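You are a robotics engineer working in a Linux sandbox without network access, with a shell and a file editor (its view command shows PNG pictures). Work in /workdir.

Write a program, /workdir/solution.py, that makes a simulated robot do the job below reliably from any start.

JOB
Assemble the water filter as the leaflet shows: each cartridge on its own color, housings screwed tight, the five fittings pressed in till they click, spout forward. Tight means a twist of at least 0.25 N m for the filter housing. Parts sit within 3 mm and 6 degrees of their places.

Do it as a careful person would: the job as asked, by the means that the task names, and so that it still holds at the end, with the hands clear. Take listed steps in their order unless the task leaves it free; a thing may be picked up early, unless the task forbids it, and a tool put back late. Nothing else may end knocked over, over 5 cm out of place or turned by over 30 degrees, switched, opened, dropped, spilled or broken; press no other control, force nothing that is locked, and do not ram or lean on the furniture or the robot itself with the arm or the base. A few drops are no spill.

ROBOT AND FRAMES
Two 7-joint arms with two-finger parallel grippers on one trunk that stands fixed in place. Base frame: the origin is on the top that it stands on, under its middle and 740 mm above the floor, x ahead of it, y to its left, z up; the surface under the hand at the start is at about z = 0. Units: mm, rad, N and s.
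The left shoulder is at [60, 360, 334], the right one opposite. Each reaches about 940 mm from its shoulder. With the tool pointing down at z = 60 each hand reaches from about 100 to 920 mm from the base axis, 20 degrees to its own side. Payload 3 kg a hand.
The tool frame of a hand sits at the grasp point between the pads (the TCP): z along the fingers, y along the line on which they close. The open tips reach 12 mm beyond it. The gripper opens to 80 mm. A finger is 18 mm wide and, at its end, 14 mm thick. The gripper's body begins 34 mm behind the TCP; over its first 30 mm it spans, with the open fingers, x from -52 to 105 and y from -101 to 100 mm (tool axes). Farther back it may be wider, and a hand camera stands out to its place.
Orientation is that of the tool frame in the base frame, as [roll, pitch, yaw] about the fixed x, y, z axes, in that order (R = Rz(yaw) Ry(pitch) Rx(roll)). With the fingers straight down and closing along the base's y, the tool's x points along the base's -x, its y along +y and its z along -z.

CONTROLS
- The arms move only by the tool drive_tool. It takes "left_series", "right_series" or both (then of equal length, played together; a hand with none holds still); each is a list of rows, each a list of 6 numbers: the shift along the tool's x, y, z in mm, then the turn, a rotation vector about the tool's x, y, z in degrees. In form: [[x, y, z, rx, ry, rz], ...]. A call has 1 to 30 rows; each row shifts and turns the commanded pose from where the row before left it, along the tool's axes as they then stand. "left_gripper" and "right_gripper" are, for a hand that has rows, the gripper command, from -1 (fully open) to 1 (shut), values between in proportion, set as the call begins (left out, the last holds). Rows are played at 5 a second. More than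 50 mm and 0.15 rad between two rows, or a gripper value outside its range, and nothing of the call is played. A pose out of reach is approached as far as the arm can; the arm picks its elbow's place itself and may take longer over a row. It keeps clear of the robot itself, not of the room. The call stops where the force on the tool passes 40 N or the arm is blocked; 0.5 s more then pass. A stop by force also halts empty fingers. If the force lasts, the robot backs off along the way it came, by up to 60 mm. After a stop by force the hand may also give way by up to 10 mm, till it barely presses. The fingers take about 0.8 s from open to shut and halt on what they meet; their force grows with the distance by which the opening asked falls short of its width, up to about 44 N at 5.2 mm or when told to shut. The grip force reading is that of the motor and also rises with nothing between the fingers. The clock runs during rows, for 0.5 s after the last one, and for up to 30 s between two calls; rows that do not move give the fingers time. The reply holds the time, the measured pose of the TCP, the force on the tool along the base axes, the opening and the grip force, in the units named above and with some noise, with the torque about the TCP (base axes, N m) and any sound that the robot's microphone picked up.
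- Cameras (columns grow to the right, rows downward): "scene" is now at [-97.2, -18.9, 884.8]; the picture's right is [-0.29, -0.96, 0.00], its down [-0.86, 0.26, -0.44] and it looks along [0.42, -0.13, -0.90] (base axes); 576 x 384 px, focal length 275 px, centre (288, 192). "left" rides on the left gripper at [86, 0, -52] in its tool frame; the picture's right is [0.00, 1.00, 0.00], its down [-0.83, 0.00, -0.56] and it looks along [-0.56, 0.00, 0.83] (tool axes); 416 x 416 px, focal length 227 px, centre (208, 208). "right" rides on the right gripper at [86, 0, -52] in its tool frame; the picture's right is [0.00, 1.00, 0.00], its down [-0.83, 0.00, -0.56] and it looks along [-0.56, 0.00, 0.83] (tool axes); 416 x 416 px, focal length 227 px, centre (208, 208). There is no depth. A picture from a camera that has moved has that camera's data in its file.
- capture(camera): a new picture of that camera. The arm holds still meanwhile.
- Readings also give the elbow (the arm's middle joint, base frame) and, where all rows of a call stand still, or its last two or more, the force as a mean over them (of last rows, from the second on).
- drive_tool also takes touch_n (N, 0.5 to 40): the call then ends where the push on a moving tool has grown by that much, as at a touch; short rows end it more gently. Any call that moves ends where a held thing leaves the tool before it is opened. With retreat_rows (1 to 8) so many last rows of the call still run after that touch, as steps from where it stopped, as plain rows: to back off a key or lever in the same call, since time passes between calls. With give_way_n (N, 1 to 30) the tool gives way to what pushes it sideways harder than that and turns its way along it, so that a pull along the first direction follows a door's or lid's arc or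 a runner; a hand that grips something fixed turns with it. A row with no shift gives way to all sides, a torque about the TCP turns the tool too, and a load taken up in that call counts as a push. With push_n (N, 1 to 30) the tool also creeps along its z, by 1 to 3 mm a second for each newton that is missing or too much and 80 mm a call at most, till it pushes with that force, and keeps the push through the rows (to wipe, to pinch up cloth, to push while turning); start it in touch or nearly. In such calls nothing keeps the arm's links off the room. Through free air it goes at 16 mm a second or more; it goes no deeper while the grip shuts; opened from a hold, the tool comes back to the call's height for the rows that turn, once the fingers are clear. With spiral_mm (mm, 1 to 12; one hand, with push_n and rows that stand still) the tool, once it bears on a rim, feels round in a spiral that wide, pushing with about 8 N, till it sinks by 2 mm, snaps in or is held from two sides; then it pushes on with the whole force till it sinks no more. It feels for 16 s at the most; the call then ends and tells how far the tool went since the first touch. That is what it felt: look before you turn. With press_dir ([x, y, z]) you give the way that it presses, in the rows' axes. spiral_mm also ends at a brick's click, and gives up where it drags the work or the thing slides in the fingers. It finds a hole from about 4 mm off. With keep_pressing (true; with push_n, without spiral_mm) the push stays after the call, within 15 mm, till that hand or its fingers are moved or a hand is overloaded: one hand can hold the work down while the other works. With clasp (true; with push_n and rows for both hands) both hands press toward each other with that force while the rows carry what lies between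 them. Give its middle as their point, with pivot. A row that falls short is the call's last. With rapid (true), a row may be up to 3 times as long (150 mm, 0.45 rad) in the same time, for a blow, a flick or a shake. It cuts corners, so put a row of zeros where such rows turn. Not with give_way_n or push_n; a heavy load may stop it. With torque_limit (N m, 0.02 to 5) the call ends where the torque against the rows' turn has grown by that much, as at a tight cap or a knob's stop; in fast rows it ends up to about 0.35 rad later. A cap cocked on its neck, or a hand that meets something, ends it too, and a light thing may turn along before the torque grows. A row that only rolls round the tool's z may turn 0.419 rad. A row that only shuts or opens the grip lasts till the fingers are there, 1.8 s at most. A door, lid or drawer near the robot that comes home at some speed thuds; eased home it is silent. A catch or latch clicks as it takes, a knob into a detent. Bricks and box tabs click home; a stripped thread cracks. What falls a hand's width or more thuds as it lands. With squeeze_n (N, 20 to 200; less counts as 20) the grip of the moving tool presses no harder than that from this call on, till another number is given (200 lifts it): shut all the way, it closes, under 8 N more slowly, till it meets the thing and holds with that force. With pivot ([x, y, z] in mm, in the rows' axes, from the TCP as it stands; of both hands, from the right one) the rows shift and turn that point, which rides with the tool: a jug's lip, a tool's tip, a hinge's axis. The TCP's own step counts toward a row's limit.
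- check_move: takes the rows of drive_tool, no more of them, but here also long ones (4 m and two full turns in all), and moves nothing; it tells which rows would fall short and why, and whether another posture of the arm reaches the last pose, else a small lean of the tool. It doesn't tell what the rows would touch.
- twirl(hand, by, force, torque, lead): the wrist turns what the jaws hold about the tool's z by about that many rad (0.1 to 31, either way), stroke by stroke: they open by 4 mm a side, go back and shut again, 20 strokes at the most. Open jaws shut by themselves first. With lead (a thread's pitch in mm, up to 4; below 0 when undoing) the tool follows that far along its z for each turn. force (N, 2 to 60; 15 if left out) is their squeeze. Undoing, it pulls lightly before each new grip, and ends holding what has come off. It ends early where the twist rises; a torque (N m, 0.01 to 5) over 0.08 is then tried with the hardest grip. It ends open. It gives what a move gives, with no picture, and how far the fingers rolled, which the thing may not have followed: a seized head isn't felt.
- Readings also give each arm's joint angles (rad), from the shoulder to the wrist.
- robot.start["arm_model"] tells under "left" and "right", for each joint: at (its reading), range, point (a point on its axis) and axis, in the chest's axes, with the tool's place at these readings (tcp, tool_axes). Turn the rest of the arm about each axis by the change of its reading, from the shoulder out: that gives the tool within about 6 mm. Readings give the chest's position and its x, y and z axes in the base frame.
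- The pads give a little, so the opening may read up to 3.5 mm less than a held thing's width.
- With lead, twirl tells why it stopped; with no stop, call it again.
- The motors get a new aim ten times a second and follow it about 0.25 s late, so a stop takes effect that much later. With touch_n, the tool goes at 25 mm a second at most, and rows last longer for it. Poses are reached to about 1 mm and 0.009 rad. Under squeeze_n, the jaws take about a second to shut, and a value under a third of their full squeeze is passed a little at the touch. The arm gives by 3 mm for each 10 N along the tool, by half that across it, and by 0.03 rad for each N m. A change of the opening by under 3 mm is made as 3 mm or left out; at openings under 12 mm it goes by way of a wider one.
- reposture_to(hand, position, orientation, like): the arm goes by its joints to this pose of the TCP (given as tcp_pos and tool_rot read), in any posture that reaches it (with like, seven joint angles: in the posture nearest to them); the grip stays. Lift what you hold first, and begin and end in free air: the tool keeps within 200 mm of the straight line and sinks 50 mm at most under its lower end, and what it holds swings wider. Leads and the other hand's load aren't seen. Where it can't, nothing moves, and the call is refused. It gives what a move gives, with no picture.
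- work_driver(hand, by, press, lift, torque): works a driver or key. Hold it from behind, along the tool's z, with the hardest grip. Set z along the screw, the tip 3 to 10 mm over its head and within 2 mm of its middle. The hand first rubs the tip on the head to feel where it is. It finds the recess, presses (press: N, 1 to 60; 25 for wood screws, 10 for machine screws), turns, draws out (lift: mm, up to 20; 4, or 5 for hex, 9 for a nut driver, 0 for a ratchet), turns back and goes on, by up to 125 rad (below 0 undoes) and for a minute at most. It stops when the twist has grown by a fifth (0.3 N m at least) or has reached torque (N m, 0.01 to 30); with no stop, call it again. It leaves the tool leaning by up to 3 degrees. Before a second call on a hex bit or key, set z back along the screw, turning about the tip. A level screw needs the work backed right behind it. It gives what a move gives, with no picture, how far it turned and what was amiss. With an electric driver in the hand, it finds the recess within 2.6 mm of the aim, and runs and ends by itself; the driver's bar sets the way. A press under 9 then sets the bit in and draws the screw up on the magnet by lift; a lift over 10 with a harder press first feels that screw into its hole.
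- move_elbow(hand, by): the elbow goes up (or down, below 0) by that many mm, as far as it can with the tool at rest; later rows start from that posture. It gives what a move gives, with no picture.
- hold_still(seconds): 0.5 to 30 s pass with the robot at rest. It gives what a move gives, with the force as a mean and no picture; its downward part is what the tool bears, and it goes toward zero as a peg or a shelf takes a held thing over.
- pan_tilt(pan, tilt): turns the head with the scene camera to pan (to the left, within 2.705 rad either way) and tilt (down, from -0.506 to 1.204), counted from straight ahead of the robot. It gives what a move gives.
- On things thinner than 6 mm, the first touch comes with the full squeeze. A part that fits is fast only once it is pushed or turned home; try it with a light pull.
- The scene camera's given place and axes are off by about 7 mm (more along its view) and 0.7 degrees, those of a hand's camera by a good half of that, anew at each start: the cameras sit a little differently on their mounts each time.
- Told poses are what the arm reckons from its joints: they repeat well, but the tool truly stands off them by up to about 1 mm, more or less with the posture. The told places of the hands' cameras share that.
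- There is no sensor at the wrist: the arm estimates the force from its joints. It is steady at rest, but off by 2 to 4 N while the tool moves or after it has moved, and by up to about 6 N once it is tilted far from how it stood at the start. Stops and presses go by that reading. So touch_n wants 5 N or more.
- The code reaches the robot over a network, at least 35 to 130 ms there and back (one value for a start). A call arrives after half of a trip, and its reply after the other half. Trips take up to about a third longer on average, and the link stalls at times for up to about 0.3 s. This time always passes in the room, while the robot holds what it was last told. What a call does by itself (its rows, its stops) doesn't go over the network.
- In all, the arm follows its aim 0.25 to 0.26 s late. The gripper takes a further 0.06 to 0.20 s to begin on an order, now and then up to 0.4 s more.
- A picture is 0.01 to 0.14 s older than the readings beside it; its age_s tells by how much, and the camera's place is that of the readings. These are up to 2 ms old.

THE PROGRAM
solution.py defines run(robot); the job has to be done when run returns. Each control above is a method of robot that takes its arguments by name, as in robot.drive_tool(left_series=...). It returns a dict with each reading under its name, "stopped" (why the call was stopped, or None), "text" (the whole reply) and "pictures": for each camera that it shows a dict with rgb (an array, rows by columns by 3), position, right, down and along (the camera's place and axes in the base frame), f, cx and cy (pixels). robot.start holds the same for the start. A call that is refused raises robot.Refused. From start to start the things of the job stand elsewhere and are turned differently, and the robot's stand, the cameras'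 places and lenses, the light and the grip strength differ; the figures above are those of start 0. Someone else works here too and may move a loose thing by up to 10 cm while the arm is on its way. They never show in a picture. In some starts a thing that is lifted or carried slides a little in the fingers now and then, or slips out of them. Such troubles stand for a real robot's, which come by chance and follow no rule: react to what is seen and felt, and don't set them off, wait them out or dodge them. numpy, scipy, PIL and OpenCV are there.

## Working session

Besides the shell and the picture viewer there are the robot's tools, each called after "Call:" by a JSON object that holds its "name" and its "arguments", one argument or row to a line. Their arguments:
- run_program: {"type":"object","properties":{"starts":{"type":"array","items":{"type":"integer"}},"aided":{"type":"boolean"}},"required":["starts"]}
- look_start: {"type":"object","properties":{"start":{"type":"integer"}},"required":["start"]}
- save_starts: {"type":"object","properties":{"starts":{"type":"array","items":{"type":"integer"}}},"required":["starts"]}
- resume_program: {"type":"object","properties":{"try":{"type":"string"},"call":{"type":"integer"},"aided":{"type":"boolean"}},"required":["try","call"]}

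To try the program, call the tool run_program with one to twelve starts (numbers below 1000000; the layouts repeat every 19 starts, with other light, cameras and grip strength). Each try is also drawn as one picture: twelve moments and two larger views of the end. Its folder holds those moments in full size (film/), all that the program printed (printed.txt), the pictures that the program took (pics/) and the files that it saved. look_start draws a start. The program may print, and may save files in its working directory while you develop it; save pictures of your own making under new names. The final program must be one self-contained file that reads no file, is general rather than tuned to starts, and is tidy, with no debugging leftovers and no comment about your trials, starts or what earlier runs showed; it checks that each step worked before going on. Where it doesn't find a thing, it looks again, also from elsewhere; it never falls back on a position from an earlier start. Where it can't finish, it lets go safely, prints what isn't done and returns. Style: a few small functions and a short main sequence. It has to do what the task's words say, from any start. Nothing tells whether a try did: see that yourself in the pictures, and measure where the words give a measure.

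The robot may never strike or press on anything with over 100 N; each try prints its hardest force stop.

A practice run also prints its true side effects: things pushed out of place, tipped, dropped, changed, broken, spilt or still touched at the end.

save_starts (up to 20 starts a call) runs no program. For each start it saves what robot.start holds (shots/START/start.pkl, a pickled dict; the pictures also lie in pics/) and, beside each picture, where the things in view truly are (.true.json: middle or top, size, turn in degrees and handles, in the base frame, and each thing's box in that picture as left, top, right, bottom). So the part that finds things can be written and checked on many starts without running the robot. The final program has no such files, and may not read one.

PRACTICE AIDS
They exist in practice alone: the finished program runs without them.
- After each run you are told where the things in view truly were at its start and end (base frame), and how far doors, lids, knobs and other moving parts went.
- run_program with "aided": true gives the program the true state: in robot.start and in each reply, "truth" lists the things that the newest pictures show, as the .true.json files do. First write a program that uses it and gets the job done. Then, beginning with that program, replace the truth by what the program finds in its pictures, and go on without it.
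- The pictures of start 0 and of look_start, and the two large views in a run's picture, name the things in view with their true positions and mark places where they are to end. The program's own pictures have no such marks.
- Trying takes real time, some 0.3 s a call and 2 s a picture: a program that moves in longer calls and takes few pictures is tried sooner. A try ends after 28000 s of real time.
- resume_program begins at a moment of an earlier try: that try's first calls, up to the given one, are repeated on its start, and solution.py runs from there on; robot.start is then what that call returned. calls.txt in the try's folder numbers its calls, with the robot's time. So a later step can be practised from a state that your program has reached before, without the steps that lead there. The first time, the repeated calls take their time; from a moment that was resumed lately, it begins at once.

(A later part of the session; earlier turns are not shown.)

Call:
{"name": "save_starts", "arguments": {
  "starts": [100,101,102,103,104,105,106,107,108,109,110,111,112,113,114,115,116,117,118,119]
}}

```text
shots/100: start.pkl, pics/000_scene.true.json, pics/000_right.true.json, pics/000_left.true.json
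shots/101: start.pkl, pics/000_scene.true.json, pics/000_right.true.json, pics/000_left.true.json
shots/102: start.pkl, pics/000_scene.true.json, pics/000_right.true.json, pics/000_left.true.json
shots/103: start.pkl, pics/000_scene.true.json, pics/000_right.true.json, pics/000_left.true.json
shots/104: start.pkl, pics/000_scene.true.json, pics/000_right.true.json, pics/000_left.true.json
shots/105: start.pkl, pics/000_scene.true.json, pics/000_right.true.json, pics/000_left.true.json
shots/106: start.pkl, pics/000_scene.true.json, pics/000_right.true.json, pics/000_left.true.json
shots/107: start.pkl, pics/000_scene.true.json, pics/000_right.true.json, pics/000_left.true.json
shots/108: start.pkl, pics/000_scene.true.json, pics/000_right.true.json, pics/000_left.true.json
shots/109: start.pkl, pics/000_scene.true.json, pics/000_right.true.json, pics/000_left.true.json
shots/110: start.pkl, pics/000_scene.true.json, pics/000_right.true.json, pics/000_left.true.json
shots/111: start.pkl, pics/000_scene.true.json, pics/000_right.true.json, pics/000_left.true.json
shots/112: start.pkl, pics/000_scene.true.json, pics/000_right.true.json, pics/000_left.true.json
shots/113: start.pkl, pics/000_scene.true.json, pics/000_right.true.json, pics/000_left.true.json
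shots/114: start.pkl, pics/000_scene.true.json, pics/000_right.true.json, pics/000_left.true.json
shots/115: start.pkl, pics/000_scene.true.json, pics/000_right.true.json, pics/000_left.true.json
shots/116: start.pkl, pics/000_scene.true.json, pics/000_right.true.json, pics/000_left.true.json
shots/117: start.pkl, pics/000_scene.true.json, pics/000_right.true.json, pics/000_left.true.json
shots/118: start.pkl, pics/000_scene.true.json, pics/000_right.true.json, pics/000_left.true.json
shots/119: start.pkl, pics/000_scene.true.json, pics/000_right.true.json, pics/000_left.true.json
```

Call:
{"name": "save_starts", "arguments": {
  "starts": [120,121,122,123,124,125,126,127,128,129,130,131,132,133,134,135,136,137,138,139]
}}

```text
shots/120: start.pkl, pics/000_scene.true.json, pics/000_right.true.json, pics/000_left.true.json
shots/121: start.pkl, pics/000_scene.true.json, pics/000_right.true.json, pics/000_left.true.json
shots/122: start.pkl, pics/000_scene.true.json, pics/000_right.true.json, pics/000_left.true.json
shots/123: start.pkl, pics/000_scene.true.json, pics/000_right.true.json, pics/000_left.true.json
shots/124: start.pkl, pics/000_scene.true.json, pics/000_right.true.json, pics/000_left.true.json
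shots/125: start.pkl, pics/000_scene.true.json, pics/000_right.true.json, pics/000_left.true.json
shots/126: start.pkl, pics/000_scene.true.json, pics/000_right.true.json, pics/000_left.true.json
shots/127: start.pkl, pics/000_scene.true.json, pics/000_right.true.json, pics/000_left.true.json
shots/128: start.pkl, pics/000_scene.true.json, pics/000_right.true.json, pics/000_left.true.json
shots/129: start.pkl, pics/000_scene.true.json, pics/000_right.true.json, pics/000_left.true.json
shots/130: start.pkl, pics/000_scene.true.json, pics/000_right.true.json, pics/000_left.true.json
shots/131: start.pkl, pics/000_scene.true.json, pics/000_right.true.json, pics/000_left.true.json
shots/132: start.pkl, pics/000_scene.true.json, pics/000_right.true.json, pics/000_left.true.json
shots/133: start.pkl, pics/000_scene.true.json, pics/000_right.true.json, pics/000_left.true.json
shots/134: start.pkl, pics/000_scene.true.json, pics/000_right.true.json, pics/000_left.true.json
shots/135: start.pkl, pics/000_scene.true.json, pics/000_right.true.json, pics/000_left.true.json
shots/136: start.pkl, pics/000_scene.true.json, pics/000_right.true.json, pics/000_left.true.json
shots/137: start.pkl, pics/000_scene.true.json, pics/000_right.true.json, pics/000_left.true.json
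shots/138: start.pkl, pics/000_scene.true.json, pics/000_right.true.json, pics/000_left.true.json
shots/139: start.pkl, pics/000_scene.true.json, pics/000_right.true.json, pics/000_left.true.json
```

```bash
cd /workdir; ls; wc -l src/*.py; cat build.py ed.py; cat src/a_geom.py src/b_models.py
```

```text
ba.py
build.py
cal_004_right.npy
cal_005_left.npy
cal_005_right.npy
dims.py
ds.py
e1.py
e2.py
e3.py
e4.py
e5.py
e6.py
e7.py
ed.py
fake.py
k.py
ld.py
lib.py
logm.py
mont.py
par.sh
pics
runs
shots
show.py
solution.py
src
start0
t.py
tb.py
tc.py
tcm.py
tcm2.py
tcm3.py
th.py
tm.py
tn.py
tp.py
tr.py
trg.py
tsl.py
tv.py
tva.sh
tw.py
v
x_cm.py
x_collect.py
x_debug.py
x_e1.py
x_res.py
  226 src/a_geom.py
   60 src/b_models.py
  130 src/c_kin.py
  334 src/d_vision.py
  217 src/e_robot.py
   60 src/exp_lib.py
  238 src/f_plan.py
  159 src/g_look.py
  160 src/h_handle.py
   92 src/i_main.py
 1676 total
import sys,glob
parts=sorted(glob.glob('src/[a-i]_*.py'))
src=''.join(open(p).read() for p in parts)
open('lib.py','w').write(src)
if len(sys.argv)>1: open('solution.py','w').write(src+''.join(open(p).read() for p in sys.argv[1:] if p!='-'))
def sub(f,a,b,n=1):
    f=f if '/' in f or f.startswith(('x_','t')) else [p for p in __import__('glob').glob(f'src/{f}_*.py')][0]
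    s=open(f).read(); assert s.count(a)>=1,(f,a); open(f,'w').write(s.replace(a,b) if n==0 else s.replace(a,b,n))
def func(f,name,new):
    "replace a top-level function (or a method when name starts with spaces)"
    import re,glob
    f=glob.glob(f'src/{f}_*.py')[0]; s=open(f).read(); ind=name[:len(name)-len(name.lstrip())]; name=name.strip()
    m=re.search(rf'^{ind}def {name}\(.*?\n(?=\n+{ind}\S|\n+\S|\n*\Z)',s,re.S|re.M); assert m,name
    open(f,'w').write(s[:m.start()]+new.strip('\n')+'\n'+s[m.end():])
"""Assembles the water filter in the leaflet's order: seal rings, cartridges, housings, fittings, spout.

Every thing has a model made of boxes and cylinders. The models are fitted to the hand cameras'
pictures, and the same models tell which grasps and arm paths are free. Units: mm, rad, N.
"""
import contextlib
import itertools
from collections import namedtuple

import cv2
import numpy as np
from scipy.sparse.csgraph import dijkstra
from scipy.spatial.transform import Rotation

DEG = np.pi / 180
RNG = np.random.default_rng(0)


class Setback(Exception):
    """A step did not work out; the part is looked for again and the step is planned anew."""


class Refusal(Setback):
    """The robot refused a call, and nothing moved."""


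# ---------------------------------------------------------------- geometry

def turn(axis, angle):
    """4x4 rotations about 'x', 'y' or 'z', for one angle or an array of them."""
    i, j = {"x": (1, 2), "y": (2, 0), "z": (0, 1)}[axis]
    T = np.zeros(np.shape(angle) + (4, 4)) + np.eye(4)
    T[..., i, i] = T[..., j, j] = np.cos(angle)
    T[..., j, i] = np.sin(angle)
    T[..., i, j] = -np.sin(angle)
    return T


def shift(x=0.0, y=0.0, z=0.0):
    """4x4 translations, for numbers or arrays."""
    xyz = np.stack(np.broadcast_arrays(x, y, z), -1)
    T = np.zeros(xyz.shape[:-1] + (4, 4)) + np.eye(4)
    T[..., :3, 3] = xyz
    return T


def small_motion(step):
    """The 4x4 matrix of a shift (step[:3]) and a rotation vector (step[3:])."""
    T = shift(*step[:3])
    T[:3, :3] = Rotation.from_rotvec(step[3:]).as_matrix()
    return T


def difference(a, b):
    """Shift and rotation vector that lead from pose a to pose b, in a's axes."""
    T = inv(a) @ b
    return np.r_[T[:3, 3], Rotation.from_matrix(T[:3, :3]).as_rotvec()]


def apply(T, points):
    return points @ np.swapaxes(T[..., :3, :3], -1, -2) + T[..., None, :3, 3]


def lean(T):
    """Angle between a pose's z and the vertical."""
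    return np.arccos(np.clip(T[..., 2, 2], -1, 1))


def heading(T):
    return np.arctan2(T[1, 0], T[0, 0])


def norm(v):
    return np.linalg.norm(v, axis=-1)


def circle(n):
    return np.arange(n) * 2 * np.pi / n


def ramp(value, zero, one):
    return np.clip((value - zero) / (one - zero), 0, 1)


inv = np.linalg.inv
Piece = namedtuple("Piece", "frame half round bore paint")


def box(x, y, z, paint=None, frame=np.eye(4)):
    """A box over the three ranges."""
    span = np.array([x, y, z], float)
    return Piece(frame @ shift(*span.mean(1)), np.ptp(span, axis=1) / 2, False, 0, paint)


def rod(diameter, z, paint=None, frame=np.eye(4), bore=0):
    """A cylinder or a tube along z."""
    r = diameter / 2
    return box((-r, r), (-r, r), z, paint, frame)._replace(round=True, bore=bore / 2)


def corners(piece):
    """Points whose convex hull is the piece."""
    flat = np.c_[np.cos(circle(32)), np.sin(circle(32))] if piece.round else [(1, 1), (1, -1), (-1, -1), (-1, 1)]
    unit = np.vstack([np.c_[flat, np.full(len(flat), z)] for z in (-1, 1)])
    return apply(piece.frame, unit * piece.half)


def depth_outside(piece, points):
    """Signed distance of points (in the model's frame) from the piece."""
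    p = np.abs((points - piece.frame[:3, 3]) @ piece.frame[:3, :3])
    d = p - piece.half
    if piece.round:
        r = norm(p[..., :2])
        d = np.stack([np.maximum(r - piece.half[0], piece.bore - r) if piece.bore else r - piece.half[0], d[..., 2]], -1)
    return norm(np.maximum(d, 0)) + np.minimum(d.max(-1), 0)


def ray_hit(piece, origins, rays):
    """How far along each ray the piece begins; inf where the ray misses it."""
    o, d = (origins - piece.frame[:3, 3]) @ piece.frame[:3, :3], rays @ piece.frame[:3, :3] + 1e-9
    middle, half = -o / d, piece.half / np.abs(d)
    if not piece.round:
        near, far = (middle - half).max(-1), (middle + half).min(-1)
    else:
        speed = d[..., 0] ** 2 + d[..., 1] ** 2
        closest = -(o[..., 0] * d[..., 0] + o[..., 1] * d[..., 1]) / speed
        miss = (o[..., 0] ** 2 + o[..., 1] ** 2) / speed - closest ** 2
        outer, inner = (np.sqrt(np.maximum(r ** 2 / speed - miss, 0)) for r in (piece.half[0], piece.bore))
        near = np.maximum(closest - outer, middle[..., 2] - half[..., 2])
        far = np.minimum(closest + outer, middle[..., 2] + half[..., 2])
        near = np.where(np.abs(near - closest) < inner, closest + inner, near)
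    return np.where((near < far) & (near > 0), near, np.inf)


def edges(piece, spacing):
    """Points on a piece's sharp edges, and the edges' directions there."""
    points = []
    if piece.round:
        for r in {piece.half[0], piece.bore} - {0}:
            points += [((r * np.cos(a), r * np.sin(a), z), (-np.sin(a), np.cos(a), 0))
                       for a in circle(int(max(6 * r / spacing, min(2 * r, 18)))) for z in (-piece.half[2], piece.half[2])]
    else:
        for i in range(3):
            points += [(np.roll((t, u, v), i) * piece.half, np.eye(3)[i])
                       for t in spread(2 * piece.half[i] / spacing) for u in (-1, 1) for v in (-1, 1)]
    points = np.array(points) @ piece.frame[:3, :3].T
    points[:, 0] += piece.frame[:3, 3]
    return points


def spread(count):
    """About that many numbers, evenly spread between -1 and 1."""
    count = int(count + 0.7)
    return (2 * np.arange(count) + 1) / max(count, 1) - 1


class Model:
    """The shape of a thing: painted pieces for the cameras, and the hull that the hands keep off.

    key is the paint to look for first, leans are the angles from upright at which the thing can rest,
    headings the ways in which it may be turned when it stands, and askew further turns to look for.
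    """

    def __init__(self, pieces, hull=None, key=None, leans=(0,), headings=(0,), askew=()):
        self.pieces, self.hull, self.key = pieces, hull or pieces, key
        self.points = np.vstack([corners(p) for p in self.hull])
        self.low, self.high = self.points.min(0), self.points.max(0)
        self.middle = (self.low + self.high) / 2
        self.radius = norm(self.points - self.middle).max()
        self.spacing = self.radius / 9
        self.edges = np.vstack([edges(p, self.spacing) for p in pieces])
        self.round = len(headings) == 1
        self.leans = np.array(leans) * DEG
        self.rests = np.array([turn("z", a) @ turn("x", b) for b in self.leans
                               for a in (circle(30) if np.sin(b) > 0.1 else headings)]
                              + [turn("z", a) @ tilted for tilted in askew for a in circle(20)])

    def set_down(self, turns, spots):
        """Poses with these turns that have the middle over the spots and the lowest point at their height."""
        points = apply(turns, self.points - self.middle)
        return shift(spots[..., 0], spots[..., 1], spots[..., 2] - points[..., 2].min(-1)) @ turns @ shift(*-self.middle)

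    def distance(self, pose, balls, limit=40.0):
        """How far balls (..., 4: centre and radius) are from the thing at this pose, up to limit."""
        result = np.full(balls.shape[:-1], limit)
        local = (balls[..., :3] - pose[:3, 3]) @ pose[:3, :3]
        near = np.maximum(self.low - local, local - self.high).max(-1) < balls[..., 3] + limit
        if near.any():
            local, radii = local[near], balls[..., 3][near]
            result[near] = np.minimum(limit, np.min([depth_outside(p, local) for p in self.hull], 0) - radii)
        return result


def move_balls(T, balls):
    centres = apply(T, balls[:, :3])
    return np.concatenate([centres, np.broadcast_to(balls[:, 3:], centres.shape[:-1] + (1,))], -1)


def ball_grid(xs, ys, zs, radius):
    return np.array([(x, y, z, radius) for x in xs for y in ys for z in zs], float)


def cheapest_path(cost, true_cost, patience):
    """The cheapest path from node 0 to node 1, or None.

    cost holds a guess for each edge (0: no edge); true_cost is asked only for edges on promising paths.
    """
    known = np.zeros(cost.shape, bool)
    for _ in range(patience):
        lengths, previous = dijkstra(cost, directed=False, indices=1, return_predecessors=True)
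        if np.isinf(lengths[0]):
            break
        path = [0]
        while path[-1] != 1:
            path.append(previous[path[-1]])
        for a, b in zip(path, path[1:]):
            if not known[a, b]:
                guess, known[a, b], known[b, a] = max(cost[a, b], cost[b, a]), True, True
                cost[a, b] = cost[b, a] = true_cost(a, b)
                if not 0 < cost[a, b] <= guess:
                    break
        else:
            return path
    return None


# ---------------------------------------------------------------- the things
# A part's z is up when it is assembled, and its origin is the middle of its lower end.

BASE_TOP, PORT_TOP, NECK_TOP, PEG_TOP, STEM = 39.2, 52.2, 53.8, 63.0, 11.3
NECKS = {"white": (30, 86), "black": (30, 0), "green": (30, -86)}
PORTS = {"blue": (-44, 108), "brass": (-44, 52), "red": (-44, -4), "black": (-44, -56), "white": (-44, -108)}
SQUARE = np.arange(-45, 46, 7.5) * DEG


def base_model():
    skin = (BASE_TOP, BASE_TOP + 0.2)
    hull = [box((-67.5, 67.5), (-129.5, 129.5), (0, BASE_TOP), "gray")]
    hull += [rod(46.8, (BASE_TOP, NECK_TOP), paint, shift(*at), bore=42) for paint, at in NECKS.items()]
    hull += [rod(12, (BASE_TOP, PEG_TOP), paint, shift(*at)) for paint, at in NECKS.items()]
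    hull += [rod(20, (BASE_TOP, PORT_TOP), paint, shift(*at), bore=11) for paint, at in PORTS.items()]
    floors = [rod(size, skin, paint, shift(*at)) for size, places in ((42, NECKS), (11, PORTS)) for paint, at in places.items()]
    labels = [box((-42.2, -35.4), (-16, 16), skin, paint, shift(*at)) for paint, at in NECKS.items()]
    return Model(hull + floors + labels, hull, "green", headings=SQUARE)


def spout_model():
    arch = [rod(8.6, (-5.5, 5.5), "chrome", shift(-26, 0, 90.5) @ turn("y", -a) @ shift(26)) for a in np.arange(11.25, 180, 22.5) * DEG]
    pipe = [rod(9.6, (0, STEM), "white"), rod(19.4, (STEM, 38.5), "white"), rod(8.6, (38.5, 90.5), "chrome"),
            rod(8.6, (77, 90.5), "chrome", shift(-52))]
    return Model(pipe + arch, key="white", leans=(0, 90, 270), headings=circle(30))


def cartridge_model(paint):
    return Model([rod(37.3, (0.3, 77.7), paint, bore=13), rod(13, (3, 75), "black")], [rod(37.5, (0, 78))], paint, (0, 90))


SLAB = box((-165, 165), (-140, 140), (0, 10), "gray")
BASE = base_model()
RIB_BOARD = Model([SLAB] + [box((-141.5, -68.5), (y - 7, y + 7), (10, 18), "wood") for y in (-90, 0, 90)], key="gray", headings=SQUARE)
BAR_TOP, PEG_HOLES = 25.5, [(-35.2, -84), (-35.2, 76), (-115, -84), (-115, -4), (-115, 76)]
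BARS = [box((x - 14, x + 14), (-110, 111), (10, BAR_TOP), "wood") for x in (-35.2, -115)]
PEG_BOARD = Model([SLAB] + BARS + [rod(10.6, (BAR_TOP, BAR_TOP + 0.2), "black", shift(*at)) for at in PEG_HOLES], [SLAB] + BARS,
                  "gray", headings=SQUARE)
LEAFLET_FACE = box((0, 2), (-210.5, 210.5), (0, 297), "paper", shift(-96, 0, 6) @ turn("y", 30 * DEG))
LEAFLET = Model([LEAFLET_FACE], [LEAFLET_FACE, box((-97, 97), (-212, 212), (0, 10)), box((20, 97), (-212, 212), (0, 200))],
                "paper", headings=SQUARE)
RING = Model([rod(58.8, (0.8, 4.2), "red", bore=48.8)], [rod(58.8, (0, 5), bore=48.8)], "red", askew=turn("x", np.radians((25, 55, 85))))
HOUSING = Model([rod(56.5, (0.3, 14), "blue", bore=50.4), rod(55.3, (14, 82), "glass", bore=50.4), rod(56.5, (82, 87), "blue"),
                 rod(35, (87, 104.6), "blue")], [rod(57, (0, 88)), rod(35.5, (88, 105))], "blue", (0, 90, 180))
SIDEWAYS = shift(z=30.5) @ turn("y", np.pi / 2)
ELBOW = Model([rod(10, (0, STEM), "white"), rod(18, (STEM, 39.8), "blue"), rod(16.2, (0, 22.4), "blue", SIDEWAYS),
               rod(12.6, (22.4, 25.2), "white", SIDEWAYS)], key="blue", leans=(0, 90, 180, 270), headings=circle(30),
              askew=[turn("x", np.pi / 2) @ turn("z", roll * DEG) for roll in (45, 90, 135)])
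GAUGE = Model([rod(9.5, (0, STEM), "brass"), rod(14.2, (STEM, 19.8), "brass"), rod(37.7, (19.8, 34.2), "brass"),
               rod(34.7, (34.2, 34.5), "white")], key="brass", leans=(0, 55, 90, 180))
STOPPER = Model([rod(9.6, (0, STEM), "red"), rod(18, (STEM, 26.8), "red"), rod(21.7, (26.8, 31.7), "red")], key="red", leans=(0, 82, 180))
KNOB = Model([rod(9.5, (0, STEM), "gloss"), rod(17.5, (STEM, 15.6), "gloss"), rod(29.2, (15.6, 31.2), "gloss")], key="black",
             leans=(0, 90, 180))
SPOUT = spout_model()
FITTINGS = (ELBOW, GAUGE, STOPPER, KNOB, SPOUT)
CARTRIDGES = {paint: cartridge_model(paint) for paint in NECKS}
POLE = Model([rod(120, (0, 110)), box((0, 88), (-60, 60), (0, 110)), rod(56, (0, 1000)), box((-180, 60), (-90, 90), (800, 1000))])
PEDESTAL = Model([rod(170, (0, 270)), box((-160, 0), (-95, 95), (0, 130))])     # with the margin that the robot keeps
```

```bash
cd /workdir; cat src/c_kin.py src/d_vision.py
```

```text
# ---------------------------------------------------------------- the arms and hands
# Figures are those of the right arm, stretched straight up, from its shoulder; the left is its mirror image.

JOINT_AXES = "zyzyzyz"
JOINT_POINTS = np.array([(0, 0, 0), (0, 0, 0), (0, 0, 316), (82.5, 0, 316), (0, 0, 700), (0, 0, 700), (-88, 0, 807)])
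TOOL_AT_ZERO = shift(-88, 0, 907)
JOINT_LOW = np.array([-2.862, -1.727, -2.862, 0.105, -2.862, -0.575, -3.647])
JOINT_HIGH = np.array([2.862, 1.727, 2.862, 3.036, 2.862, 3.124, 2.076])
JOINT_WEIGHT = np.array([1.2, 1.2, 1.0, 1.0, 0.7, 0.7, 0.5])
PARKED = np.array([0.45, -0.4, -1.3, 1.6, 0.0, 1.6, -0.4])
LINK_BALLS = {
    1: [(0, 55, 0, 62), (0, -55, 0, 62), (0, 0, 100, 62), (0, 0, 170, 60)],
    2: [(0, 0, 235, 60), (45, 25, 285, 60), (82, 55, 316, 56)],
    3: [(82, -55, 316, 56), (45, -25, 350, 60), (0, 0, 410, 60)],
    4: [(0, 0, 470, 58), (0, 35, 520, 52), (0, 70, 570, 42), (0, 85, 620, 38), (0, 65, 665, 50), (0, 65, 700, 58)],
    5: [(0, 0, 700, 52), (-45, 0, 700, 52), (-88, 0, 680, 50), (-88, 0, 725, 48)],
    6: [(-88, 0, 760, 48), (-88, 0, 785, 47), (-88, -65, 775, 30)],
}
LINK_BALLS = {link: np.array(balls, float) for link, balls in LINK_BALLS.items()}
PALM_BALLS = np.vstack([
    ball_grid((-13, 13), np.linspace(-94, 94, 17), [-41], 8), ball_grid((-14, 14), np.linspace(-85, 85, 9), [-62], 18),
    ball_grid([0], np.linspace(-72, 72, 7), [-88], 32), ball_grid((-46, -36), (-14, 0, 14), (-46, -61, -76), 9),
    [(90, 0, -61, 20), (92, 9, -55, 10), (92, -9, -55, 10), (65, 0, -69, 13), (45, 0, -76, 13)]]) + (0, 0, 0, 2)
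CAMERA_MOUNT = shift(86, 0, -52) @ turn("y", -34.2 * DEG) @ turn("z", np.pi / 2)
DOWN = turn("y", np.pi)


def finger_pieces(opening):
    """The two fingers, each as its tip, its slanted middle and its root."""
    y = opening / 2
    return [box((-9.5, 9.5), (y + a, y + b), z, frame=turn("z", side)) for side in (0, np.pi)
            for a, b, z in ((0, 14, (-9, 12)), (6, 22, (-22, -9)), (10, 27, (-40, -22)))]


def hand_balls(opening):
    """Balls and points that outline the hand at this opening, in the tool's frame."""
    y = opening / 2
    finger = np.vstack([ball_grid((-9, 0, 9), (y, y + 7, y + 14), (12, 5, -2, -9), 0),
                        ball_grid((-4, 4), [y + 14], [-17], 8), ball_grid((-3, 3), [y + 18], [-28], 9)])
    return np.vstack([finger, finger * (1, -1, 1, 1), PALM_BALLS])


def body_balls(model):
    """Balls that fill a model, for when it is carried."""
    balls = []
    for piece in model.hull:
        r, h = max(piece.half[:2]), piece.half[2]
        along = np.linspace(-1, 1, int(2 * h / r) + 2) * max(h - 0.6 * r, 0)
        balls.append(move_balls(piece.frame, ball_grid([0], [0], along, 1.15 * r)))
    return np.vstack(balls)


class Kinematics:
    """Forward and inverse kinematics of one arm, for many postures at once."""

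    def __init__(self, side):
        self.mirror = np.diag([1.0, -1.0 if side == "left" else 1.0, 1.0, 1.0])
        self.shoulder = self.mirror @ shift(60, -360, 334)

    def links(self, q):
        frames, T = [], self.shoulder
        for j, (axis, point) in enumerate(zip(JOINT_AXES, JOINT_POINTS)):
            step = turn(axis, q[..., j])
            step[..., :3, 3] = point - step[..., :3, :3] @ point
            T = T @ step
            frames.append(T)
        return frames

    def tool(self, q):
        return self.links(q)[-1] @ TOOL_AT_ZERO @ self.mirror

    def balls(self, q, hand):
        """Balls round the links and round the hand (given in the tool's frame), in the base frame."""
        frames = self.links(q)
        arm = np.concatenate([move_balls(frames[link], balls) for link, balls in LINK_BALLS.items()], -2)
        return arm, move_balls(frames[-1] @ TOOL_AT_ZERO @ self.mirror, hand)

    def postures(self, pose, spare=0.14):
        """Postures that reach a tool pose and stay off the joints' limits, swept over the last joint."""
        T = inv(self.shoulder) @ pose @ self.mirror
        q7 = np.tile(np.arange(JOINT_LOW[6] + spare, JOINT_HIGH[6] - spare, 0.04), 2)
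        R6 = T[:3, :3] @ turn("z", -q7)[:, :3, :3]
        v = -np.einsum("nji,nj->ni", R6, T[:3, 3] + R6 @ (88, 0, -207))
        upper, fore = np.hypot(82.5, 316), np.hypot(82.5, 384)
        with np.errstate(invalid="ignore"):
            q4 = np.arccos(((v ** 2).sum(1) - upper ** 2 - fore ** 2) / (2 * upper * fore))
            q4 += np.arctan2(82.5, 316) + np.arctan2(82.5, 384)
            u = turn("y", -q4)[:, :3, :3] @ (-82.5, 0, -316) + (82.5, 0, -384)
            branch = np.repeat([1, -1], len(q7) // 2)
            q6 = branch * np.arccos(u[:, 2] / np.hypot(v[:, 0], v[:, 2])) - np.arctan2(v[:, 0], v[:, 2])
        w = np.einsum("nij,nj->ni", turn("y", q6)[:, :3, :3], v)
        q5 = np.arctan2(0, u[:, 0]) - np.arctan2(w[:, 1], w[:, 0])
        R3 = R6 @ (turn("y", -q6) @ turn("z", -q5) @ turn("y", -q4))[:, :3, :3]
        q1, q2, q3 = np.arctan2(R3[:, 1, 2], R3[:, 0, 2]), lean(R3), np.arctan2(R3[:, 2, 1], -R3[:, 2, 0])
        q = np.c_[q1, q2, q3, q4, q5, q6, q7]
        q = np.vstack([q, q * (1, -1, 1, 1, 1, 1, 1) + (np.pi, 0, np.pi, 0, 0, 0, 0)])
        centre = (JOINT_LOW + JOINT_HIGH) / 2
        q = (q - centre + np.pi) % (2 * np.pi) - np.pi + centre
        return q[(joint_room(q) > spare) & (np.abs(q[:, 2]) < 2.1)]

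    def follow(self, q, poses):
        """The postures that the arm takes from q on along a row of tool poses, as far as it can reach them."""
        way, nudges = [], np.vstack([np.zeros(7), np.eye(7) * 1e-4])
        for pose in poses:
            for _ in range(5):
                T = inv(self.tool(q + nudges)) @ pose
                error = np.c_[T[:, :3, 3], 300 * Rotation.from_matrix(T[:, :3, :3]).as_rotvec()]
                if norm(error[0]) < 0.3:
                    break
                J = (error[0] - error[1:]).T / 1e-4
                q = q + J.T @ np.linalg.solve(J @ J.T + 25 * np.eye(6), error[0])
            if norm(error[0]) > 1 or joint_room(q) < 0.06:
                break
            way.append(q)
        return np.array(way).reshape(-1, 7)


def joint_room(q):
    return np.minimum(q - JOINT_LOW, JOINT_HIGH - q).min(-1)


def effort(a, b):
    return norm((a - b) * JOINT_WEIGHT)


def strain(q):
    """How awkward a posture is: near a joint's limit, twisted, or stretched out."""
    return 6 * np.maximum(0, 0.4 - joint_room(q)) + 0.4 * q[..., 2] ** 2 + 4 * np.maximum(0, 0.95 - q[..., 3])


# ---------------------------------------------------------------- seeing

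PAINTS = ["none", "blue", "glass", "green", "red", "brass", "black", "gloss", "white", "gray", "wood", "paper", "chrome"]
WOOD_TINT = np.array([0.21, 0.30])
Outline = namedtuple("Outline", "points normals inside outside weight")


def paint_maps(rgb):
    """The picture with its colour cast and exposure taken out, its edges, and how well each pixel suits each paint."""
    level = np.log(rgb + 8)
    tint = level[..., :2] - level[..., 1:]
    cast = np.zeros(2)
    for _ in range(3):
        off = tint - cast - WOOD_TINT * ((tint - cast).sum(-1, keepdims=True) > 0.25)
        table = (norm(off) < 0.15) & (level[..., 1] > 4)
        cast += np.median(off[table], 0) if table.any() else 0
    level -= np.array([cast[0], 0, -cast[1]]) + (np.median(level[table, 1]) if table.any() else 5)
    red, yellow, light = level[..., 0] - level[..., 1], level[..., 1] - level[..., 2], level.max(-1)
    warm, colour, around = red + yellow, np.ptp(level, axis=-1), np.minimum(cv2.blur(light, (75, 75)), 0)
    image = np.exp(level).astype(np.float32)
    slope = norm(cv2.morphologyEx(image, cv2.MORPH_GRADIENT, np.ones((3, 3)))) / norm(image)
    maps = dict(
        none=np.ones_like(red), chrome=ramp(cv2.medianBlur(slope, 5), 0.08, 0.3),
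        blue=ramp(warm, -0.35, -0.7), glass=ramp(warm, 0.25, 0.0) * ramp(warm, -1.2, -0.8),
        green=ramp(red, -0.1, -0.3) * ramp(yellow, 0.05, 0.25), red=ramp(red, 0.45, 0.7),
        brass=ramp(yellow, 0.45, 0.7) * ramp(red, 0.7, 0.55), black=ramp(light, -0.4, -0.8) * ramp(colour, 0.6, 0.35),
        white=ramp(light - around, -0.4, 0.2) * ramp(colour, 0.42, 0.28), gray=ramp(colour, 0.32, 0.2) * ramp(light, -1.2, -0.8),
        wood=ramp(warm, 0.25, 0.4) * ramp(red, 0.55, 0.45), paper=ramp(light, -0.3, 0.15) * ramp(colour, 0.45, 0.33))
    maps["gloss"] = np.maximum(maps["black"], 0.5 * ramp(colour, 0.7, 0.5))
    return image, ramp(slope, 0.06, 0.2), np.array([maps[paint] for paint in PAINTS], np.float16)


class View:
    """One picture from a hand's camera."""

    def __init__(self, picture, arm):
        self.arm, self.tool, self.opening = arm, arm.pose, arm.read("opening")
        self.told = shift(*picture["position"])
        self.told[:3, :3] = Rotation.from_matrix(np.c_[picture["right"], picture["down"], picture["along"]]).as_matrix()
        self.f, self.centre = picture["f"], np.array([picture["cx"], picture["cy"]]) - 0.5
        self.image, self.edges, self.maps = paint_maps(cv2.GaussianBlur(np.float32(picture["rgb"]), (0, 0), 0.6))
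        self.size = np.array(self.image.shape[1::-1])
        self.mask_hand()

    @property
    def camera(self):
        return self.told @ small_motion(self.arm.camera_error)

    def project(self, points):
        """The pixels of points that are given in the camera's frame."""
        return points[..., :2] / np.maximum(points[..., 2:], 1) * self.f + self.centre

    def cover(self, pieces, pose, margin, hollow=()):
        """The pixels that pieces cover, with a margin; of pieces with a paint in hollow, only the border."""
        mask, to_camera = np.zeros(self.size[::-1], np.uint8), inv(self.camera) @ pose
        for piece in pieces:
            points = apply(to_camera, corners(piece))
            if points[:, 2].min() > 5:
                border = cv2.convexHull(np.int32(self.project(points)))
                cv2.polylines(mask, [border], True, 1, 2 * margin + 1)
                if piece.paint not in hollow:
                    cv2.fillConvexPoly(mask, border, 1)
        return mask > 0

    def mask_hand(self):
        self.clear = ~self.cover(finger_pieces(self.opening), self.tool, 3 if self.arm.camera_error.any() else 12)
        self.clear[:2] = self.clear[-36:] = self.clear[:, :2] = self.clear[:, -2:] = False

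    def index(self, pixels):
        """Row and column of the nearest pixels."""
        pixels = np.clip(pixels + 0.5, 0, self.size - 1).astype(np.intp)
        return pixels[..., 1], pixels[..., 0]


def paints_hit(pieces, eyes, rays):
    """How far each ray gets, and the paint that it meets."""
    hits = np.array([ray_hit(p, eyes, rays) for p in pieces])
    paints = np.array([PAINTS.index(p.paint or "none") for p in pieces])[hits.argmin(0)]
    return hits.min(0), np.where(np.isinf(hits.min(0)), 0, paints)


def outline(model, poses, view, others=()):
    """Where the picture should show a change of paint if the model stood at each of the poses.

    The points are in the model's frame; the normals are in the picture and lead from inside to outside.
    Things in others (for a single pose only) may hide some of the points.
    """
    to_camera = inv(view.camera) @ poses
    eyes = inv(to_camera)[:, None, :3, 3]
    samples = [np.broadcast_to(model.edges, (len(poses),) + model.edges.shape)]
    for piece in (p for p in model.pieces if p.round):
        eye = apply(inv(piece.frame), eyes[:, 0])
        angles = np.arctan2(eye[:, 1:2], eye[:, :1]) + np.arccos(np.minimum(piece.half[0] / norm(eye[:, None, :2]), 1)) * (1, -1)
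        for z in spread(2 * piece.half[2] / model.spacing):
            flank = apply(piece.frame, np.stack([np.cos(angles), np.sin(angles), np.full_like(angles, z)], -1) * piece.half)
            samples.append(np.stack([flank, np.broadcast_to(piece.frame[:3, 2], flank.shape)], -2))
    points, tangents = np.moveaxis(np.concatenate(samples, 1), -2, 0)
    rays = points - eyes
    across = np.cross(rays, tangents)
    across /= norm(across)[..., None] + 1e-9
    gap = across * 1.3 * norm(rays)[..., None] / view.f
    reach, paints = paints_hit(model.pieces, eyes, np.array([rays, rays - gap, rays + gap]))
    valid = (paints[1] != paints[2]) & (reach[0] > 1 - 1.0 / norm(rays))
    flip = reach[2] < reach[1]
    inside, outside = np.where(flip, paints[2], paints[1]), np.where(flip, paints[1], paints[2])
    across[flip] *= -1
    share = 1 / np.maximum(valid.sum(1, keepdims=True), 12)
    for thing in others:
        T = inv(thing.pose) @ poses[0]
        far, paint = paints_hit(thing.model.pieces, apply(T, eyes), (rays + across * norm(gap)[..., None]) @ T[:3, :3].T)
        valid &= (far > 0.99) & (paint != inside)
    normals = (across @ np.swapaxes(to_camera[:, :3, :3], 1, 2))[..., :2]
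    order = np.argsort(~valid, 1, kind="stable")[:, :max(valid.sum(1).max(), 1)]
    pick = np.arange(len(poses))[:, None], order
    return Outline(*(part[pick] for part in (points, normals / (norm(normals)[..., None] + 1e-9), inside, outside, valid * share)))


def evidence(view, line, inner, outer):
    """From 0 to 1: how well pairs of pixels show the change of paint that an outline expects."""
    a, b = view.image[inner], view.image[outer]
    contrast = ((a - b) ** 2).sum(-1) / ((a + b) ** 2).sum(-1)
    behind = np.where(line.outside > 0, 0.5 + 0.5 * view.maps[(line.outside,) + outer], 1)
    return view.maps[(line.inside,) + inner] * behind * (1 - 0.5 * view.maps[(line.inside,) + outer]) * contrast / (contrast + 0.004)


def match(model, poses, views, offsets=np.zeros((1, 3)), margin=0.0, others=()):
    """For each offset and pose: how well the pictures show the model there, from 0 to 1."""
    total, seen = np.zeros((2, len(offsets), len(poses)))
    for view in views:
        line = outline(model, poses, view, others)
        if margin:
            thin = line.weight.shape[1] // 50 + 1
            line = Outline(*(part[:, ::thin] for part in line[:-1]), line.weight[:, ::thin] * thin)
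        camera = view.camera
        points = np.float32(apply(inv(camera) @ poses, line.points) + (offsets @ camera[:3, :3])[:, None, None])
        pixels, gap = view.project(points), line.normals * np.maximum(1.5, margin * view.f / np.maximum(points[..., 2:], 50))
        inner, outer = view.index(pixels - gap), view.index(pixels + gap)
        weight = line.weight * (view.clear[inner] & view.clear[outer])
        total += (weight * evidence(view, line, inner, outer)).sum(-1)
        seen += weight.sum(-1)
    return 2 * total / (seen + len(views) + 0.2)


def trace(model, pose, view, reach, others):
    """Look across the outline, up to reach mm, for the real edges: model points, normals, pixels and weights."""
    line = Outline(*(part[0, :, None] for part in outline(model, pose[None], view, others)))
    points = apply(inv(view.camera) @ pose, line.points)
    reach = np.clip(reach * view.f / np.median(points[..., 2]), 2, 25)
    steps = np.arange(-int(2 * reach) - 3, int(2 * reach) + 4) / 2
    pixels = view.project(points) + steps[:, None] * line.normals
    inner, outer = view.index(pixels - 1.5 * line.normals), view.index(pixels + 1.5 * line.normals)
    colours = cv2.remap(view.image, np.float32(pixels), None, cv2.INTER_LINEAR, borderMode=cv2.BORDER_REPLICATE)
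    slope = norm(np.gradient(colours, axis=1)) ** 2
    sharpness = np.sqrt(slope) / norm(colours)
    quality = evidence(view, line, inner, outer) * sharpness / (sharpness + 0.06) * np.exp(-0.5 * (steps / reach) ** 2)
    best = quality[:, 3:-3].argmax(1)[:, None] + 3
    rows, window = np.arange(len(best))[:, None], best + np.arange(-3, 4)
    peak = slope[rows, window] ** 2 + 1e-12
    found = (peak[..., None] * pixels[rows, window]).sum(1) / peak.sum(1, keepdims=True)
    weight = (quality * (line.weight > 0) * (view.clear[inner] & view.clear[outer]))[rows, best][:, 0]
    good = weight > 0.06
    return line.points[good, 0], line.normals[good, 0], found[good], np.sqrt(weight[good])


FREE = np.array([30, 30, 30, 0.6, 0.6, 0.6])
FLAT = np.array([30, 30, 0, 0, 0, 0.6])
CAMERA_PLAY = np.array([5, 5, 5, 0.01, 0.01, 0.01])


def fit(model, pose, views, reaches, play=FREE, pivot=None, others=(), arms=()):
    """The pose that puts the model's outline on the pictures' edges.

    play says how far the model may shift and turn along the axes of pivot (by default the base frame's,
    through its middle). The cameras of the given arms are calibrated along with it.
    """
    pivot = shift(*apply(pose, model.middle[None])[0]) if pivot is None else pivot
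    play = np.array(play)
    scale = np.concatenate([play] + [CAMERA_PLAY] * len(arms))
    x = np.concatenate([np.zeros(6)] + [arm.camera_error / CAMERA_PLAY for arm in arms])

    def take(x):
        for arm, error in zip(arms, (x * scale)[6:].reshape(-1, 6)):
            arm.camera_error = error
        return pivot @ small_motion(x[:6] * play) @ inv(pivot) @ pose

    def misses(x):
        moved = take(x)
        return np.concatenate([((view.project(apply(inv(view.camera) @ moved, points)) - found) * normals).sum(1) * weight
                               for view, (points, normals, found, weight) in zip(views, traces)] + [x / 2])

    for reach in reaches:
        traces = [trace(model, take(x), view, reach, others) for view in views]
        for _ in range(3):
            now = misses(x)
            J = np.array([(misses(x + step) - now) / 1e-4 if s else step[0] * 0 * now for step, s in zip(np.eye(len(x)) * 1e-4, scale)]).T
            w = 1 / (1 + (now / (0.25 + 0.2 * reach)) ** 2)
            x = x - np.linalg.solve(J.T * w @ J + 1e-6 * np.eye(len(x)), J.T * w @ now)
    return take(x)


def showing(views, point):
    """The views that have the point in the picture."""
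    pixels = [view.project(apply(inv(view.camera), point[None]))[0] for view in views]
    return [view for view, pixel in zip(views, pixels) if (pixel > 0).all() and (pixel < view.size - (0, 36)).all()]


def floor_under(spots, things):
    """The height of the table, board or base at each spot (x, y)."""
    above, heights = np.c_[spots, np.full(len(spots), 60.0)], [np.zeros(len(spots))]
    for thing in things:
        if thing.model in (BASE, RIB_BOARD, PEG_BOARD):
            local = apply(inv(thing.pose), above)
            heights += [60 - ray_hit(p, local, -thing.pose[2, :3]) for p in thing.model.hull if not p.round]
    return np.max(heights, 0)


def neighbours(model, pose, things, within=60):
    middle = apply(pose, model.middle[None])[0]
    return [t for t in things if t.model.distance(t.pose, np.r_[middle, model.radius][None], within + 1)[0] < within]


def overlap(model, pose, things):
    """How deep the model would reach into the table or into other things."""
    points = move_balls(pose, np.c_[model.edges[:, 0], np.zeros(len(model.edges))])
    return -min([points[:, 2].min()] + [t.model.distance(t.pose, points, 1).min() for t in things])


def colour_votes(model, points, views, things):
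    """How many edges in the model's key paint the pictures show round each point, besides those of known things."""
    total, seen = np.zeros((2, len(points)))
    for view in views:
        camera, key = view.camera, view.maps[PAINTS.index(model.key)] * view.edges * view.clear
        for thing in things:
            key[view.cover(thing.model.pieces, thing.pose, 3, ["gray"] * (thing.model is not BASE or model.key != "white"))] = 0
        size = int(1.3 * model.radius * view.f / np.clip(norm(points - camera[:3, 3]).min() + 30, 100, 600)) | 1
        key = cv2.blur(key, (size, size)) - (model.radius < 100) * cv2.blur(key, (2 * size + 1,) * 2)
        pixel = view.index(view.project(apply(inv(camera), points)))
        total += np.sqrt(key[pixel].clip(0)) * view.clear[pixel]
        seen += view.clear[pixel]
    return total / (seen + 0.5)


def settle(model, pose, things):
    """The pose raised or lowered until the model just touches what is under it."""
    points = apply(pose, model.points)
    floor = np.min([floor_under(points[:, :2] + aside, things) for aside in ((2, 2), (2, -2), (-2, 2), (-2, -2))], 0)
    return shift(z=(floor - points[:, 2]).max()) @ pose


def at_rest(model, pose, things):
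    """The nearest pose in which the model can lie on a level floor."""
    up, middle = pose[2, :3], apply(pose, model.middle[None])
    ups = np.array([(0, np.sin(a), np.cos(a)) for a in model.leans])
    if model.round:
        ups = ups @ turn("z", np.arctan2(-up[0], up[1]))[:3, :3].T
    level = np.eye(4)
    level[:3, :3] = Rotation.align_vectors([(0, 0, 1)], [pose[:3, :3] @ ups[(ups @ up).argmax()]])[0].as_matrix() @ pose[:3, :3]
    return model.set_down(level, np.r_[middle[0, :2], floor_under(middle[:, :2], things)])


def polish(model, pose, views, things, reach):
    """Fit the model from a rough pose on. Returns how well it matches, and the pose.

    The model is taken to lie level unless it matches better askew, and there is something to lean on.
    """
    views, near = showing(views, apply(pose, model.middle[None])[0]), neighbours(model, pose, things)
    if model.radius > 100:
        pose = fit(model, pose, views, (reach, reach / 2, reach / 4, 2), FLAT, others=near)
        return match(model, pose[None], views, others=near)[0, 0], pose
    free = fit(model, pose, views, (reach, reach / 2, 1.5, 1), FREE, others=near)
    level = fit(model, at_rest(model, free, near), views, (3, 2, 1), FLAT, others=near)
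    for _ in range(2):
        free = fit(model, settle(model, free, near), views, (1.5,), FREE * (1, 1, 0, 1, 1, 1), others=near)
    propped = overlap(model, shift(z=6) @ at_rest(model, free, near), near) > -3 or np.ptp(floor_under(apply(free, model.points)[:, :2], near)) > 3
    return higher(*((match(model, pose[None], views, others=near)[0, 0] - doubt - 0.03 * max(overlap(model, pose, near) - 2, 0), pose)
                    for pose, doubt in ((level, 0), (free, 0.03 if propped else 0.15))))


def higher(*results):
    return max(results, key=lambda result: result[0])


def spots_round(model, centre, extent):
    step = max(model.radius / 11, 2.5)
    return np.mgrid[-extent[0]:extent[0]:step, -extent[1]:extent[1]:step].reshape(2, -1).T + centre[:2], step


def search_near(model, views, things, centre, best=(0, None)):
    """Try all the ways in which the model can lie about a spot. Returns the best match and its pose."""
    reach = 0.7 * model.radius + 8
    spots, step = spots_round(model, centre, (reach, reach))
    spots = spots[norm(spots - centre[:2]) < reach]
    spots = np.c_[spots, floor_under(spots, things) * (model.radius < 100)]
    origin = np.median(spots, 0)
    poses = model.set_down(model.rests, origin)
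    scores = match(model, poses, showing(views, origin + (0, 0, 10)), spots - origin, 0.7 * step)
    tried = []
    for i, j in zip(*np.unravel_index(np.argsort(-scores, None)[:400], scores.shape)):
        if len(tried) == 4 or scores[i, j] < max(0.6 * best[0], 0.72 * scores.max(), 0.15):
            break
        pose = shift(*spots[i] - origin) @ poses[j]
        points = apply(pose, model.points[::4] * ((0, 0, 1) if model.round else 1))
        if all(norm(points - other).max() > 0.35 * model.radius for other in tried) and overlap(model, pose, things) < 14:
            tried.append(points)
            best = higher(best, polish(model, pose, views, things, 2 * step))
    return best


def search_at(model, views, things, places):
    """Try the model upright at each of a few places, in any heading."""
    poses = np.array([place @ turn("z", a) for place in places for a in circle(1 if model.round else 36)])
    pose = poses[match(model, poses, views, margin=2.5)[0].argmax()]
    near = neighbours(model, pose, things)
    sway = 0.02 * (model is SPOUT)
    pose = fit(model, pose, views, (4, 2, 1), (3, 3, 1.5, sway, sway, 0.3), shift(*pose[:3, 3]), near)
    return match(model, pose[None], views, others=near)[0, 0], pose


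def search(model, views, things, centre, extent, best=(0, None)):
    """Look for a model anywhere in an area, first where most of its key paint shows."""
    spots = spots_round(model, centre, extent)[0]
    height = min(np.ptp(apply(rest, model.points)[:, 2]) for rest in model.rests) / 2 + 7
    points = np.c_[spots, np.full(len(spots), height)]
    votes = colour_votes(model, points, views, things)
    points, votes = points[votes > 0.02], votes[votes > 0.02]
    for thing in (t for t in things if t.model.radius < 100):
        votes[thing.model.distance(thing.pose, np.c_[points, 0 * votes], 1) < 0] = 0
    for count in range(12):
        if not votes.any() or best[0] > 0.6 - 0.04 * count:
            break
        peak = points[votes.argmax()]
        votes[norm(points - peak) < 0.7 * model.radius + 8] = 0
        best = search_near(model, views, things, peak, best)
    return best
```

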